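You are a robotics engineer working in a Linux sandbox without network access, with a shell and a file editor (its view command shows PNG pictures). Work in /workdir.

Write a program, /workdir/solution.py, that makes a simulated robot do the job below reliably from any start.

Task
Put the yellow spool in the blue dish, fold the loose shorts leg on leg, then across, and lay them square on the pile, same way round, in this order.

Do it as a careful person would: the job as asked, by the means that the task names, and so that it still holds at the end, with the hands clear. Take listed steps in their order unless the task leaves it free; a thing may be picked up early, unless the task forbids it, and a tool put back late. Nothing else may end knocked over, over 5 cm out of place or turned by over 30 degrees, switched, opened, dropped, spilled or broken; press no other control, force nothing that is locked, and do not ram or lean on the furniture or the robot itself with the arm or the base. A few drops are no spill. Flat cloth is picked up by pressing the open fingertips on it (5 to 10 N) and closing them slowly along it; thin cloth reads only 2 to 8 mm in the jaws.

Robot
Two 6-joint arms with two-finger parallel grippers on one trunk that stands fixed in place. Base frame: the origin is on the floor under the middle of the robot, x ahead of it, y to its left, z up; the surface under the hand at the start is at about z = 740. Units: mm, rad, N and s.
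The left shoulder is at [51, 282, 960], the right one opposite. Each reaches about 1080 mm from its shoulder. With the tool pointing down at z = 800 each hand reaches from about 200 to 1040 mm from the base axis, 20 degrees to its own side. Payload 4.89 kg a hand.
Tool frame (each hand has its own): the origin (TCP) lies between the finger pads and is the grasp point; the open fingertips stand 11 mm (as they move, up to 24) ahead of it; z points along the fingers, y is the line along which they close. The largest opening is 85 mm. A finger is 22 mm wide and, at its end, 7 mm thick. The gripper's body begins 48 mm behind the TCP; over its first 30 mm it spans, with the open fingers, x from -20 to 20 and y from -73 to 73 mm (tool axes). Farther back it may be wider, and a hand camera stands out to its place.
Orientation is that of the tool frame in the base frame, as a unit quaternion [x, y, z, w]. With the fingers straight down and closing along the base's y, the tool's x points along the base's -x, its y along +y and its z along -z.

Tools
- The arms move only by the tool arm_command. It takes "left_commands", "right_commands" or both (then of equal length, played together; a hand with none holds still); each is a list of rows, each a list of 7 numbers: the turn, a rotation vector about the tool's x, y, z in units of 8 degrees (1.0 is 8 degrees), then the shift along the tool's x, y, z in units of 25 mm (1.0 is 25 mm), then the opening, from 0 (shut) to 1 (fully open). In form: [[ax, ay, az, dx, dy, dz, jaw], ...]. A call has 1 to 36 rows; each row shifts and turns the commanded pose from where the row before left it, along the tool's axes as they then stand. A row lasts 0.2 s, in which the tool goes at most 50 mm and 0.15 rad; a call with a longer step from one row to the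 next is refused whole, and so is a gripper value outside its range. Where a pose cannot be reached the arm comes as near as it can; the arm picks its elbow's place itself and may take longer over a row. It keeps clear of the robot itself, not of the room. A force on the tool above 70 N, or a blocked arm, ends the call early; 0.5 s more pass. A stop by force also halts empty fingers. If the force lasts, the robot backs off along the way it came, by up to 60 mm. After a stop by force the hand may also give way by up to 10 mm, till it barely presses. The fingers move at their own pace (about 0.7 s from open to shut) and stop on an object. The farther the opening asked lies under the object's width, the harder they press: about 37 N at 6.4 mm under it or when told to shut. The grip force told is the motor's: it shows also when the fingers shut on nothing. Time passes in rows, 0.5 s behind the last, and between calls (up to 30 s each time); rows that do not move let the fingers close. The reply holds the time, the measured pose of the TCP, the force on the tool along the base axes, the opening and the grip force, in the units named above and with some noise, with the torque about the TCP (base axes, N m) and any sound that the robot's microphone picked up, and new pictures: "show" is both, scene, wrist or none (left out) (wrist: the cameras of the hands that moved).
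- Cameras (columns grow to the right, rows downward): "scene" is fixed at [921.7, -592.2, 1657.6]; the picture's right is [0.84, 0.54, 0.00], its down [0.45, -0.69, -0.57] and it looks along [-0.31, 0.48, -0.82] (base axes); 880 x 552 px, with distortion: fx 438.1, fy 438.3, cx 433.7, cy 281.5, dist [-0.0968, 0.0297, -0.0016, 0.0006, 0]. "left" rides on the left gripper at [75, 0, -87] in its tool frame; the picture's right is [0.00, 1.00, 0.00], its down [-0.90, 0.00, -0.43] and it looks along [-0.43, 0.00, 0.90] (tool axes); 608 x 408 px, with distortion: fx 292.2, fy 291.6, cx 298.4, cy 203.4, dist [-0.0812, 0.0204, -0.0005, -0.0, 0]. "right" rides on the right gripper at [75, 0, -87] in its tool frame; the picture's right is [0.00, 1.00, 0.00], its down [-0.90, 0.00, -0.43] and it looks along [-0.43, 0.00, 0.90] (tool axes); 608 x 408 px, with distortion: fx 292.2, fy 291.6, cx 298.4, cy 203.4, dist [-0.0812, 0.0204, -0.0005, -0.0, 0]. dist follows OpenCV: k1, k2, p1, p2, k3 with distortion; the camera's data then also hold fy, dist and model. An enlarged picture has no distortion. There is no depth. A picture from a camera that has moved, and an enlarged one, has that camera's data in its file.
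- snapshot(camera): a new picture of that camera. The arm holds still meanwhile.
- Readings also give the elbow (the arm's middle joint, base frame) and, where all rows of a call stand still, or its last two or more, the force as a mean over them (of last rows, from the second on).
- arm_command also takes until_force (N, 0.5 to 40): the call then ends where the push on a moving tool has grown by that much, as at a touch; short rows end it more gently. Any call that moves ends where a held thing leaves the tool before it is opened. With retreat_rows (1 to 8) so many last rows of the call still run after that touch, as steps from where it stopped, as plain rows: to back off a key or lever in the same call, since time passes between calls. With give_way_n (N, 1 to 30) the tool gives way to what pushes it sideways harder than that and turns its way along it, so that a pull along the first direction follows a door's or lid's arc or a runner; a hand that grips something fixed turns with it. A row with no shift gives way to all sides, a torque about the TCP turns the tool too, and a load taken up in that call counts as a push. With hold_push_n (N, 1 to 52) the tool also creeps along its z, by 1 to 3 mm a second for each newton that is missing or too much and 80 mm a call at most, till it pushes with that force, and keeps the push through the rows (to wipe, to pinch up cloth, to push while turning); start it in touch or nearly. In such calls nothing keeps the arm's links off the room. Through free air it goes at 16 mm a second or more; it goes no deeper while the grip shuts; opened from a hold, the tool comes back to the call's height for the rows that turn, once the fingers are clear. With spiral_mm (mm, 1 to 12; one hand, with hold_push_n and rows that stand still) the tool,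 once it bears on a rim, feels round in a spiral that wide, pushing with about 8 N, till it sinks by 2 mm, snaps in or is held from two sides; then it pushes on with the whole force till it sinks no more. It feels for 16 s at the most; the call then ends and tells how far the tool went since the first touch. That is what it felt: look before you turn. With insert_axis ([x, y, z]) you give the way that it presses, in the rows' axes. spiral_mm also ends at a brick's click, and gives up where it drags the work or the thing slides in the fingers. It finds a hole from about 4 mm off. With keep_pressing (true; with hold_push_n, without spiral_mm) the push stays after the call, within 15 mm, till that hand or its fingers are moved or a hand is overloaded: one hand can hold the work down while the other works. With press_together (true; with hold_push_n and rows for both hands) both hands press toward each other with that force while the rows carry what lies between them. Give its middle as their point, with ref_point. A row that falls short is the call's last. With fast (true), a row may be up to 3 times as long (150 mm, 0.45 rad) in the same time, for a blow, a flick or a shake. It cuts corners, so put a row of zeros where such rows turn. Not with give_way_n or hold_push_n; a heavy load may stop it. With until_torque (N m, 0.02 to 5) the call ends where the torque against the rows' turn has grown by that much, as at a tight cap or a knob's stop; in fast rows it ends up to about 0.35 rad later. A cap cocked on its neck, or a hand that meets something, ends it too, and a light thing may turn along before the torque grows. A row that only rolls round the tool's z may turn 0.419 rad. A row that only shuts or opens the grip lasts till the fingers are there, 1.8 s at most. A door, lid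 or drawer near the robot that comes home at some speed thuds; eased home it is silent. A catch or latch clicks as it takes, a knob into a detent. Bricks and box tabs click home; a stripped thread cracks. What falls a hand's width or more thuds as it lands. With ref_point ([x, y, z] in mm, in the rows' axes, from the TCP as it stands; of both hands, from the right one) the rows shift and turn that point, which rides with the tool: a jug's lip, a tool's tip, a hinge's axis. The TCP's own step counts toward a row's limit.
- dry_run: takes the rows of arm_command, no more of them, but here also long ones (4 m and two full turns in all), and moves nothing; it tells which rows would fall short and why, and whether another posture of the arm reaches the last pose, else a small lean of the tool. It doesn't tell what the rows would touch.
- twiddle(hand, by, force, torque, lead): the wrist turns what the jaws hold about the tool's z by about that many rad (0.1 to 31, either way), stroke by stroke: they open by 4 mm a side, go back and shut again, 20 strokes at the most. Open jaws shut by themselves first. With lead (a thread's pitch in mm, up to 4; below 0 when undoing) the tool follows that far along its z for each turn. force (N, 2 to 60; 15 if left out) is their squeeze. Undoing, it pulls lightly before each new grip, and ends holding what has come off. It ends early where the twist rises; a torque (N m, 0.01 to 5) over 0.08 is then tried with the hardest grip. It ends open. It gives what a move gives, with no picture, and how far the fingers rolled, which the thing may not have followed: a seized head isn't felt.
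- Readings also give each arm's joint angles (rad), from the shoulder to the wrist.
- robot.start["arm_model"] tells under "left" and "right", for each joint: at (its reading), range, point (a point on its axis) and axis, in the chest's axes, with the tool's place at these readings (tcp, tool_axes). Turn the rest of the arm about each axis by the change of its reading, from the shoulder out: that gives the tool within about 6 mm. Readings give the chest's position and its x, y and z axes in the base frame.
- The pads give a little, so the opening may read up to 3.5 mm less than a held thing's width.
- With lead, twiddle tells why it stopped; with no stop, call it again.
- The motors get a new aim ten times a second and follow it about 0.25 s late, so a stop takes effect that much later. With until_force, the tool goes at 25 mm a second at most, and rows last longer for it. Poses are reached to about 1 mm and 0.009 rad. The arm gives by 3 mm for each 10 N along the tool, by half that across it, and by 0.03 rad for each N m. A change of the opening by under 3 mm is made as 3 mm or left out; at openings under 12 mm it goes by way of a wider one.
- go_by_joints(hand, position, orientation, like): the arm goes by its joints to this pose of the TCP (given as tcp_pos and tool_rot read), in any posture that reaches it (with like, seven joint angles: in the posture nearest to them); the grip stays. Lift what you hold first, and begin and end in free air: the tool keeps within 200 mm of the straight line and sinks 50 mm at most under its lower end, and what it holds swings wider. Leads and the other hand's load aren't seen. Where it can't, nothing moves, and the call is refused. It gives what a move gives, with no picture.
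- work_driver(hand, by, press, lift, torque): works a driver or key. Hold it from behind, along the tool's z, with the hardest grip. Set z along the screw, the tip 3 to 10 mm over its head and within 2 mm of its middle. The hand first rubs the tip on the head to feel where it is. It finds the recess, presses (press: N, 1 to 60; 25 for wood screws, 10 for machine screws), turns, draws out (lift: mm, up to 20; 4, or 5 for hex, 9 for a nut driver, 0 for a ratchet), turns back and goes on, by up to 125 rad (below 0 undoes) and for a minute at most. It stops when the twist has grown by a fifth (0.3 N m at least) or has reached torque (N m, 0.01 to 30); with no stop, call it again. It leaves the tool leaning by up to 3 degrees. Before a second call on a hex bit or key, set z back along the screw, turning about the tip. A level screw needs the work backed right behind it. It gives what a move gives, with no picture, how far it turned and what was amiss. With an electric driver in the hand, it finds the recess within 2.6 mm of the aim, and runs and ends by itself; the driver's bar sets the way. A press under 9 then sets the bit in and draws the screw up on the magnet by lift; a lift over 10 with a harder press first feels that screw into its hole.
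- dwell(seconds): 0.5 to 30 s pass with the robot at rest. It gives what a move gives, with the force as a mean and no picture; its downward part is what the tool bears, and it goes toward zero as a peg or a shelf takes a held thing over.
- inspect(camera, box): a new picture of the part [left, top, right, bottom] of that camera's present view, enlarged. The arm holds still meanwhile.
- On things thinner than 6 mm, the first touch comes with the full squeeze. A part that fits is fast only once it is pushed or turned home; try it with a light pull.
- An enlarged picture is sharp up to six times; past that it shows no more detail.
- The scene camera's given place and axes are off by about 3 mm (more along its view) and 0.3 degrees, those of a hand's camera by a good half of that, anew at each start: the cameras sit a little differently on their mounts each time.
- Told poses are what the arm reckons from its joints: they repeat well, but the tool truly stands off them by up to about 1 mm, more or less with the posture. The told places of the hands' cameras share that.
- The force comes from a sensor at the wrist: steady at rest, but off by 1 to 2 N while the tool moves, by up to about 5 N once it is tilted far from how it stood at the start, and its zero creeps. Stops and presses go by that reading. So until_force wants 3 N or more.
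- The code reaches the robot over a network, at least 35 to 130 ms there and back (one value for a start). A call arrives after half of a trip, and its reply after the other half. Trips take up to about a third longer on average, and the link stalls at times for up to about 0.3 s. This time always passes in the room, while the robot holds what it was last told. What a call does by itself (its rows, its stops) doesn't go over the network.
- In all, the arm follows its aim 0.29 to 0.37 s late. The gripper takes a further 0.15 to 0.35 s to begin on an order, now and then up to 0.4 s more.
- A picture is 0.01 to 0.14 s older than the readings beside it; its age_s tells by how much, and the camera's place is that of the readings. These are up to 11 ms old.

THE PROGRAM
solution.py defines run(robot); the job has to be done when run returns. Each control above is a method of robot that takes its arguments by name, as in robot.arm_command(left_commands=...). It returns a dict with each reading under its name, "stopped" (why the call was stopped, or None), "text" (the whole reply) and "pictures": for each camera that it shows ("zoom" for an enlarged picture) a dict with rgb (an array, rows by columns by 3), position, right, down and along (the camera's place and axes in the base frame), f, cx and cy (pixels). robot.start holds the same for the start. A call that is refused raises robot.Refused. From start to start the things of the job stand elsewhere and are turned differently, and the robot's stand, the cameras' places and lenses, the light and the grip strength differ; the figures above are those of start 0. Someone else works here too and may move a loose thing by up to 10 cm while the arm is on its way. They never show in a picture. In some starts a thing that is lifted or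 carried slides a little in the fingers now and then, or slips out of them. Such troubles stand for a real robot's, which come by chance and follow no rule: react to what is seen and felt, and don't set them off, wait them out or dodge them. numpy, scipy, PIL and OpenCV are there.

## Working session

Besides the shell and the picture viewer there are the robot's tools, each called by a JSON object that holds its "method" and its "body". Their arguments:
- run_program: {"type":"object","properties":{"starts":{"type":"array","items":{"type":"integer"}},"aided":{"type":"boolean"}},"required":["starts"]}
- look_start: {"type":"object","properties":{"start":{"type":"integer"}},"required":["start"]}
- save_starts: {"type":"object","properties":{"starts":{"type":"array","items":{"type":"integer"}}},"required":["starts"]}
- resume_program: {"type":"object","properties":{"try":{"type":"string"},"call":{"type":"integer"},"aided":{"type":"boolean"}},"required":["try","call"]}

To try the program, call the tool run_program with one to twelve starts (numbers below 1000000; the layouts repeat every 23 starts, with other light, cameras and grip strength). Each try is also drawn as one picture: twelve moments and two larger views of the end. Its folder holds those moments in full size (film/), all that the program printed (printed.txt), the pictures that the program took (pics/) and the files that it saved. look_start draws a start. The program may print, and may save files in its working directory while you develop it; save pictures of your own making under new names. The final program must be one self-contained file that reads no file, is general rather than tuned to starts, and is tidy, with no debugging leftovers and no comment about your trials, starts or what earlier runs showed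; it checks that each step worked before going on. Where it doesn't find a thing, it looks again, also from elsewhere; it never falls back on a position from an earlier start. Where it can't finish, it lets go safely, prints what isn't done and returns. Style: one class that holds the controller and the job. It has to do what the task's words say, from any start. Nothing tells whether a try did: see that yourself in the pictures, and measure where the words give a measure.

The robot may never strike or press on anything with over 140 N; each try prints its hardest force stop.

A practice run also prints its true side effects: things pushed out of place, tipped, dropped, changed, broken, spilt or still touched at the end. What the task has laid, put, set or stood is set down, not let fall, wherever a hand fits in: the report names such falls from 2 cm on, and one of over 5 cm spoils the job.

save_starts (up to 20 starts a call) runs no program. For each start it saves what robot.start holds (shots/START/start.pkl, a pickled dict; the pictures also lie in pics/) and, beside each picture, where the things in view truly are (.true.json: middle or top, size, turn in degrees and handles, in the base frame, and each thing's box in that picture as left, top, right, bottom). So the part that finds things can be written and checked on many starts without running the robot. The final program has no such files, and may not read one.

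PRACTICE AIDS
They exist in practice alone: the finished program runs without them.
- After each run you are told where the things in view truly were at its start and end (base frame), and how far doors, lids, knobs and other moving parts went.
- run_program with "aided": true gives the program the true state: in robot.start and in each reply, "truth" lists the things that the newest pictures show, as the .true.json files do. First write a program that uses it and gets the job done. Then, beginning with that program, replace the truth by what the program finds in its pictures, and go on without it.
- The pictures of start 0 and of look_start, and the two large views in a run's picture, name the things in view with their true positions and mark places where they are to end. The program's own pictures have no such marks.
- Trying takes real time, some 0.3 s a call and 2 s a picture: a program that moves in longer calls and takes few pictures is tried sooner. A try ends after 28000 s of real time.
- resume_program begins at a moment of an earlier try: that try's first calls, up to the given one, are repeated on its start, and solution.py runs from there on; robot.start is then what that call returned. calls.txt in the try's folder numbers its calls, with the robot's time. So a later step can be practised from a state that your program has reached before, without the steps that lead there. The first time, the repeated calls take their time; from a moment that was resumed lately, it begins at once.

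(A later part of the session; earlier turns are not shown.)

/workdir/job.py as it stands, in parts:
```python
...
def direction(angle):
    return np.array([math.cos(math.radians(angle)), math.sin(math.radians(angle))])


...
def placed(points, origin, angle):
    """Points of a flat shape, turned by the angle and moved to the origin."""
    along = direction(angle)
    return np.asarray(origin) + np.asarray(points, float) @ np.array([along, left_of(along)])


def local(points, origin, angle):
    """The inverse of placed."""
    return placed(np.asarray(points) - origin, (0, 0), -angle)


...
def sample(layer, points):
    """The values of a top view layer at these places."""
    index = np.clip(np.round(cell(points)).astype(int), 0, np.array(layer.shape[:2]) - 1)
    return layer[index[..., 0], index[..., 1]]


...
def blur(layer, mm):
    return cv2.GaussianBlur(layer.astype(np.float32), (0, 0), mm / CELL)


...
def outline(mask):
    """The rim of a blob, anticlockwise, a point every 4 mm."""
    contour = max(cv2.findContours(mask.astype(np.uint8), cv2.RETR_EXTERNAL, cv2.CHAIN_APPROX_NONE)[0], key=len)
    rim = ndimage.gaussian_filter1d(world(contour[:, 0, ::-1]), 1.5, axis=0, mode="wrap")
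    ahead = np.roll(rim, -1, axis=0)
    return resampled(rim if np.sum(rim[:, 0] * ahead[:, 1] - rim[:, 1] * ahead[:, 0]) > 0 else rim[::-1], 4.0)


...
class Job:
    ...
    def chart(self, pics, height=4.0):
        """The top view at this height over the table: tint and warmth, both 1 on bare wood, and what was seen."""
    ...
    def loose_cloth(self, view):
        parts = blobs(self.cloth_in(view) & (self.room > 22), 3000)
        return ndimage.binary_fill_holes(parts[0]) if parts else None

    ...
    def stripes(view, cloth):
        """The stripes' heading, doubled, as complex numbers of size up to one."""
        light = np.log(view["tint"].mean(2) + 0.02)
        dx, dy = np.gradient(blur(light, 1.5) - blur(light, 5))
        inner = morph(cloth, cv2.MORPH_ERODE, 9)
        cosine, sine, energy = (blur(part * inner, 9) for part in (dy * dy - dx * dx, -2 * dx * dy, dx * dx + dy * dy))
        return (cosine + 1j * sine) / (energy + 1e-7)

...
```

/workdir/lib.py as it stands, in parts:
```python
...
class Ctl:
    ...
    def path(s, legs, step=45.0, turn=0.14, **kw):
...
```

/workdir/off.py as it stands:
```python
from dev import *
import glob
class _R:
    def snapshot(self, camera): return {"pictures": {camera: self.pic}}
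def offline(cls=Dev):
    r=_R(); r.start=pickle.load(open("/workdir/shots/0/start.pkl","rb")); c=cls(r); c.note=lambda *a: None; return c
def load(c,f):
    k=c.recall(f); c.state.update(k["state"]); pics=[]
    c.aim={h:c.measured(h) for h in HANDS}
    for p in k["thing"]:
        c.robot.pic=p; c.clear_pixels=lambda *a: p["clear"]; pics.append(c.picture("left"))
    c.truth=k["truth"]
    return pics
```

View /workdir/v/s.jpg

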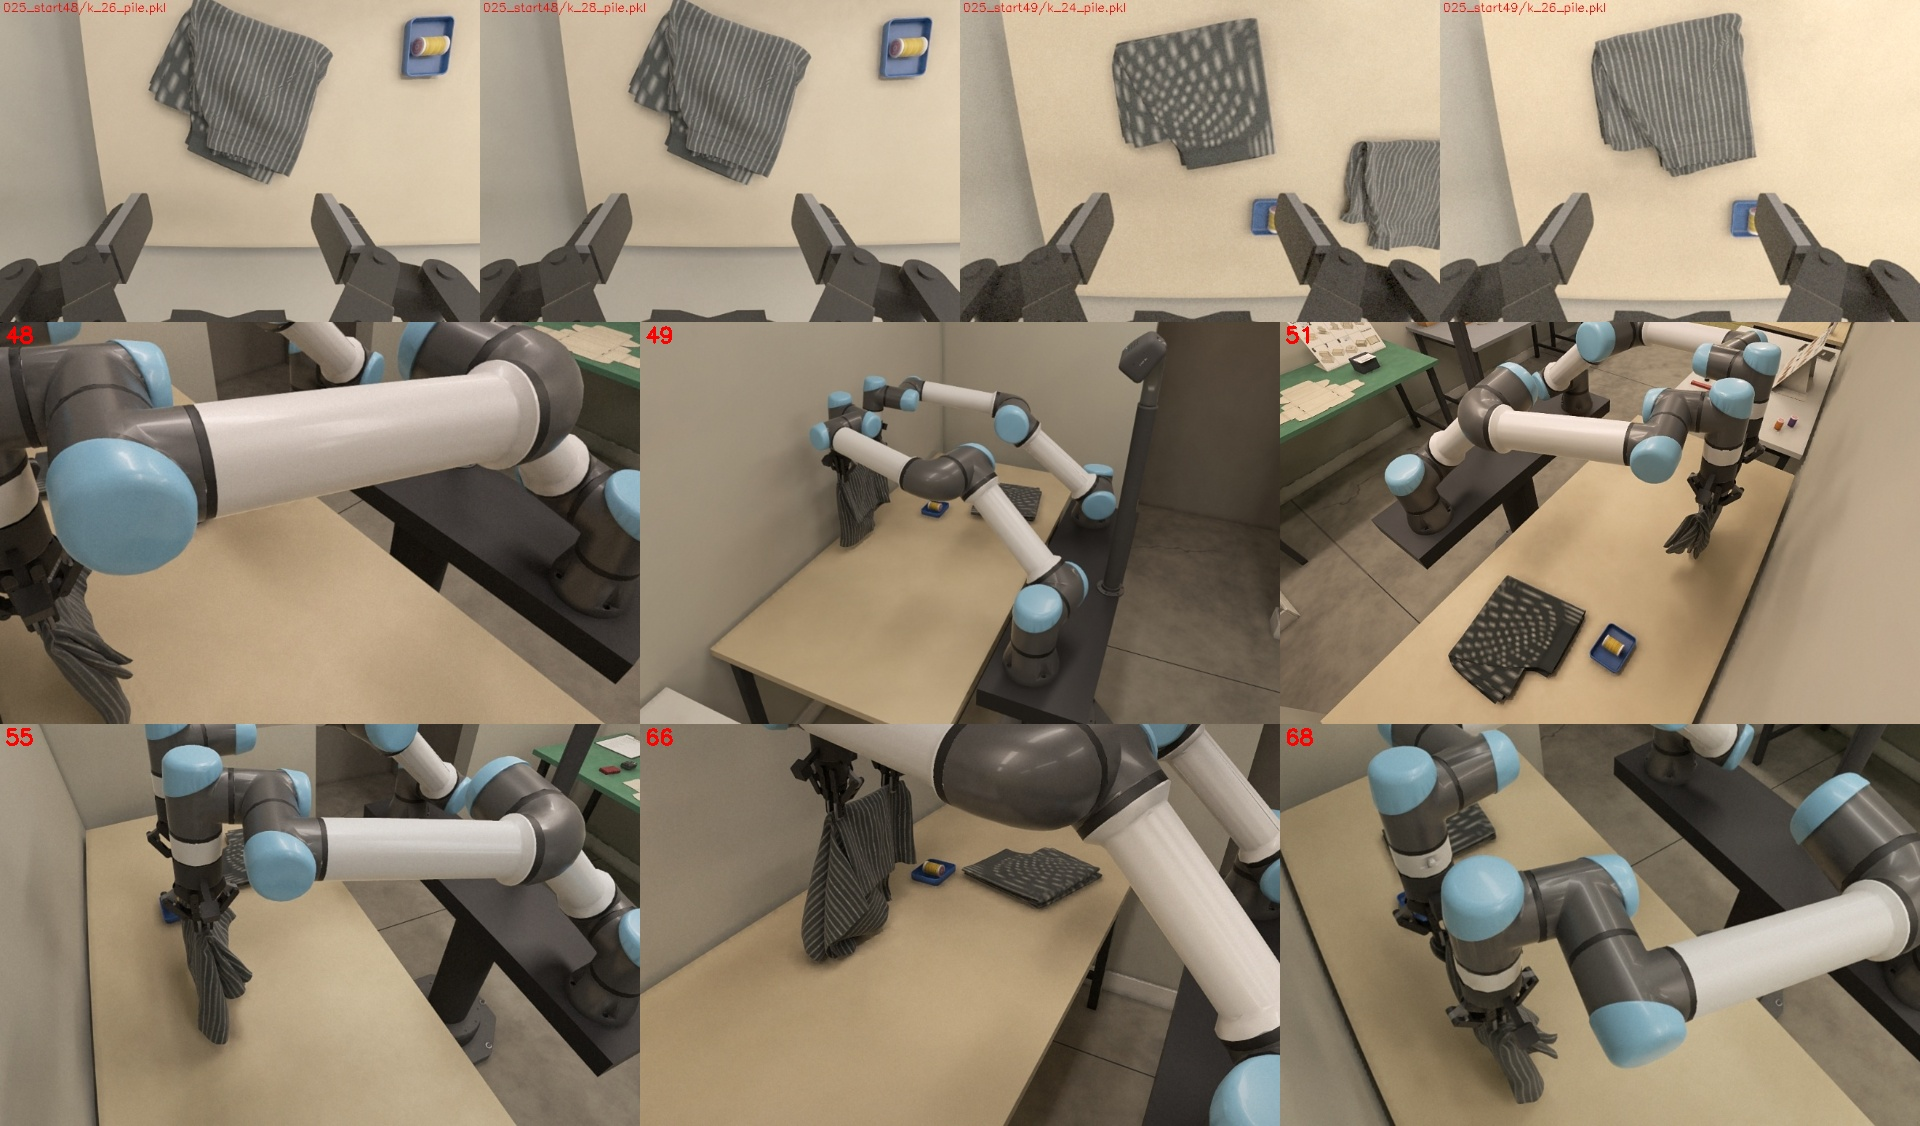

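```bash
cd /workdir && ls runs/010_start*/p_*pinched_right* runs/010_start*/p_*hung_right*; python3 - <<'E'
import cv2,glob,numpy as np
ims=[]
for s in (0,1,7,8):
    for pat in ("pinched_right","pinched_left","hung_right"):
        fs=sorted(glob.glob(f"runs/010_start{s}/p_*{pat}*"))
        if len(fs)<2 and s: 
            ims.append(np.zeros((322,480,3),np.uint8)); continue
        f=fs[1] if (s or pat!="hung_right") else fs[0]
        im=cv2.resize((np.clip(cv2.imread(f)/200.,0,1)**0.6*255).astype(np.uint8),(480,322)); cv2.putText(im,f[9:],(5,20),0,0.5,(0,0,255),1); ims.append(im)
cv2.imwrite("v/s.jpg",np.hstack([np.vstack(ims[i:i+3]) for i in range(0,12,3)]))
E
```

```text
runs/010_start0/p_21_pinched_right.jpg
runs/010_start0/p_30_pinched_right.jpg
runs/010_start0/p_33_hung_right.jpg
runs/010_start0/p_38_hung_right.jpg
runs/010_start1/p_21_pinched_right.jpg
runs/010_start1/p_24_hung_right.jpg
runs/010_start1/p_30_pinched_right.jpg
runs/010_start1/p_33_hung_right.jpg
runs/010_start1/p_38_hung_right.jpg
runs/010_start7/p_22_pinched_right.jpg
runs/010_start7/p_25_hung_right.jpg
runs/010_start7/p_31_pinched_right.jpg
runs/010_start7/p_34_hung_right.jpg
runs/010_start7/p_39_hung_right.jpg
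runs/010_start8/p_31_pinched_right.jpg
```

View /workdir/v/s.jpg

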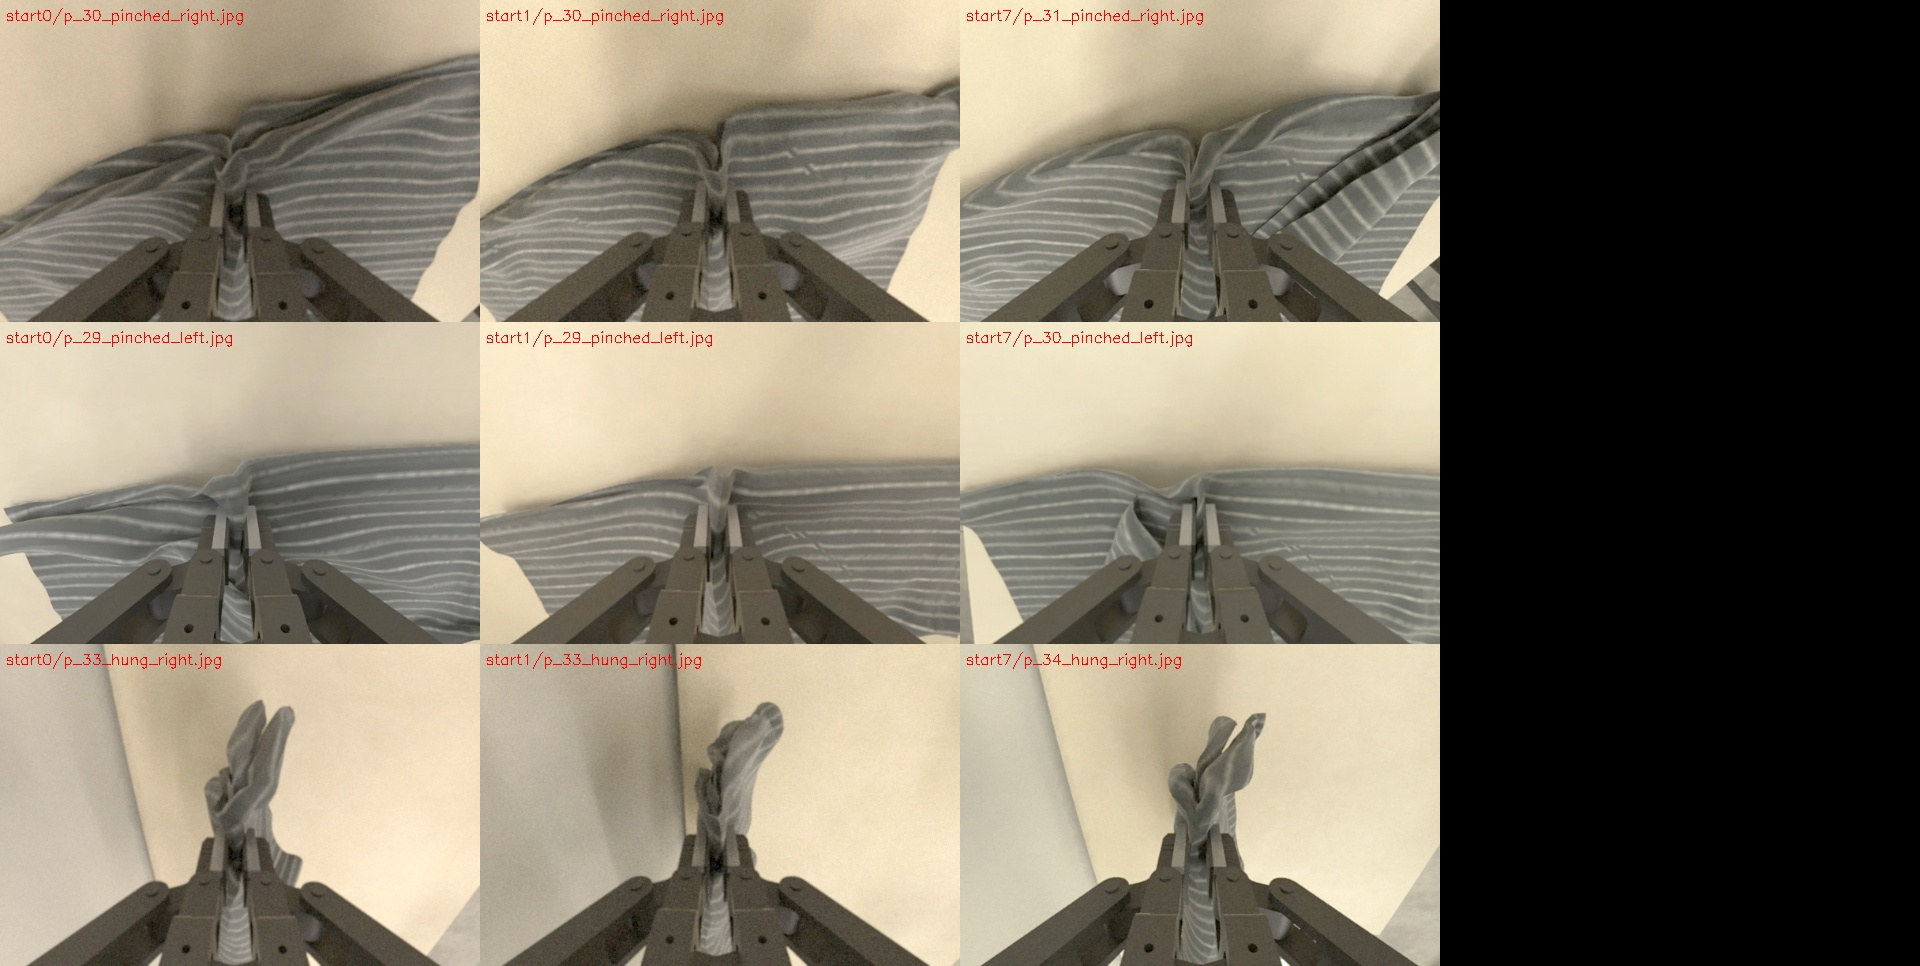

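```bash
cd /workdir && cat > v/o.py <<'E'
import sys; sys.path.insert(0,"/workdir")
from off import *
c=offline(); r="runs/025_start"
sets={"H":(HALVED,[r+f for f in ("48/k_19*","49/k_19*","51/k_19*","53/k_15*","55/k_23*","66/k_17*","68/k_23*")]),
      "F":(FOLDED,[r+f for f in ("48/k_22*","49/k_22*","51/k_22*")]+["runs/024_start"+f for f in ("32/k_27*","37/k_24*","40/k_18*","33/k_36*")]),
      "Z":(SPREAD,[r+f for f in ("49/k_16*","51/k_16*","56/k_16*","63/k_14*","57/k_16*","60/k_22*")])}
ims=[]
for n,(shape,fs) in sets.items():
    im=np.full((640,640,3),255,np.uint8); off={"H":(80,120),"F":(180,480),"Z":(80,320)}[n]
    for i,f in enumerate(fs):
        pics=load(c,glob.glob(f)[0]); view=c.chart(pics); cloth=c.loose_cloth(view); o,a,m=c.fit(shape,cloth)
        q=local(outline(cloth),o,a); print(n,f[5:],round(a),round(m),q.min(0),q.max(0))
        cv2.polylines(im,[np.int32(q+off)],True,[int(x) for x in np.random.RandomState(i).randint(0,220,3)],1,cv2.LINE_AA)
    cv2.polylines(im,[np.int32(shape+off)],True,(0,0,255),2)
    for g in range(-300,551,50):
        cv2.line(im,(g+off[0],0),(g+off[0],8),(0,0,0)); cv2.putText(im,str(g),(g+off[0]-10,20),0,0.3,(0,0,0)); cv2.line(im,(0,g+off[1]),(8,g+off[1]),(0,0,0)); cv2.putText(im,str(g),(10,g+off[1]+3),0,0.3,(0,0,0))
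    ims.append(im)
row=[]
for d,i,j in (("024_start32",-2,-1),("024_start33",-2,-1),("024_start34",-2,-1),("024_start40",-2,-1),("025_start48",0,1),("025_start49",0,1)):
    fs=sorted(glob.glob(f"runs/{d}/k_*_pile.pkl")); vs=[c.chart(load(c,fs[k]),40) for k in (i,j)]
    L=[np.log(v["tint"].mean(2)+0.02) for v in vs]; hp=[blur(l,1.5)-blur(l,7) for l in L]
    cc=blur(hp[0]*hp[1],7)/np.sqrt(blur(hp[0]**2,7)*blur(hp[1]**2,7)+1e-6)
    g=(c.stripes(vs[1],np.ones_like(vs[1]["seen"]))/(direction(c.target[1])@[1,1j])**2).real
    P=placed(np.dstack(np.meshgrid(np.linspace(350,-80,320),np.linspace(70,-360,320),indexing="ij")),*c.target)
    a=np.clip(sample(vs[1]["tint"].mean(2),P),0,1)**.6*255; b=np.clip(sample(blur(np.abs(blur(L[0],1)-blur(L[1],1)),5),P)*900,0,255)
    row.append(np.vstack([a,b,np.clip(sample(cc,P),0,1)*255]).astype(np.uint8))
cv2.imwrite("v/s.jpg",np.vstack([np.hstack(ims),np.dstack([np.hstack(row)]*3)]))
E
python3 v/o.py
```

```text
H 025_start48/k_19* -163 33 [-9.4 -6.6] [480.3 282.3]
H 025_start49/k_19* -163 30 [-8.  -8.2] [476.6 281.1]
H 025_start51/k_19* -162 35 [-12.3  -4.4] [478.7 283.2]
H 025_start53/k_15* -158 35 [-7.1 -4.6] [492.6 276.4]
H 025_start55/k_23* -154 31 [-7.7 -6.1] [475.4 279.9]
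H 025_start66/k_17* -158 33 [-6.1 -6.5] [486.6 279.5]
H 025_start68/k_23* -160 23 [ -6.7 -12.6] [481.5 288.5]
F 025_start48/k_22* 2 20 [  -9.6 -290.7] [283.9   0.3]
F 025_start49/k_22* 2 27 [ -11.1 -281. ] [291.    2.1]
F 025_start51/k_22* 93 67 [ -11.9 -297.4] [263.3   2.1]
F 024_start32/k_27* 1 20 [ -12.  -290.8] [284.    0.8]
F 024_start37/k_24* -1 14 [  -6.7 -292. ] [275.6   2.1]
F 024_start40/k_18* 1 14 [ -12.  -298.3] [274.4   1.2]
F 024_start33/k_36* 0 20 [ -10.7 -286.3] [277.4  -2.3]
Z 025_start49/k_16* -179 107 [  -6.2 -278.9] [472.9 266.6]
Z 025_start51/k_16* -180 172 [  -6.9 -267.6] [477.7 266.1]
Z 025_start56/k_16* 180 136 [  -8.3 -273.7] [479.3 270.6]
Z 025_start63/k_14* 176 130 [ -10.9 -281.6] [468.4 272.5]
Z 025_start57/k_16* 178 96 [  -8.  -283.1] [478.1 264.9]
Z 025_start60/k_22* 180 66 [  -4.9 -283.5] [468.4 278. ]
```

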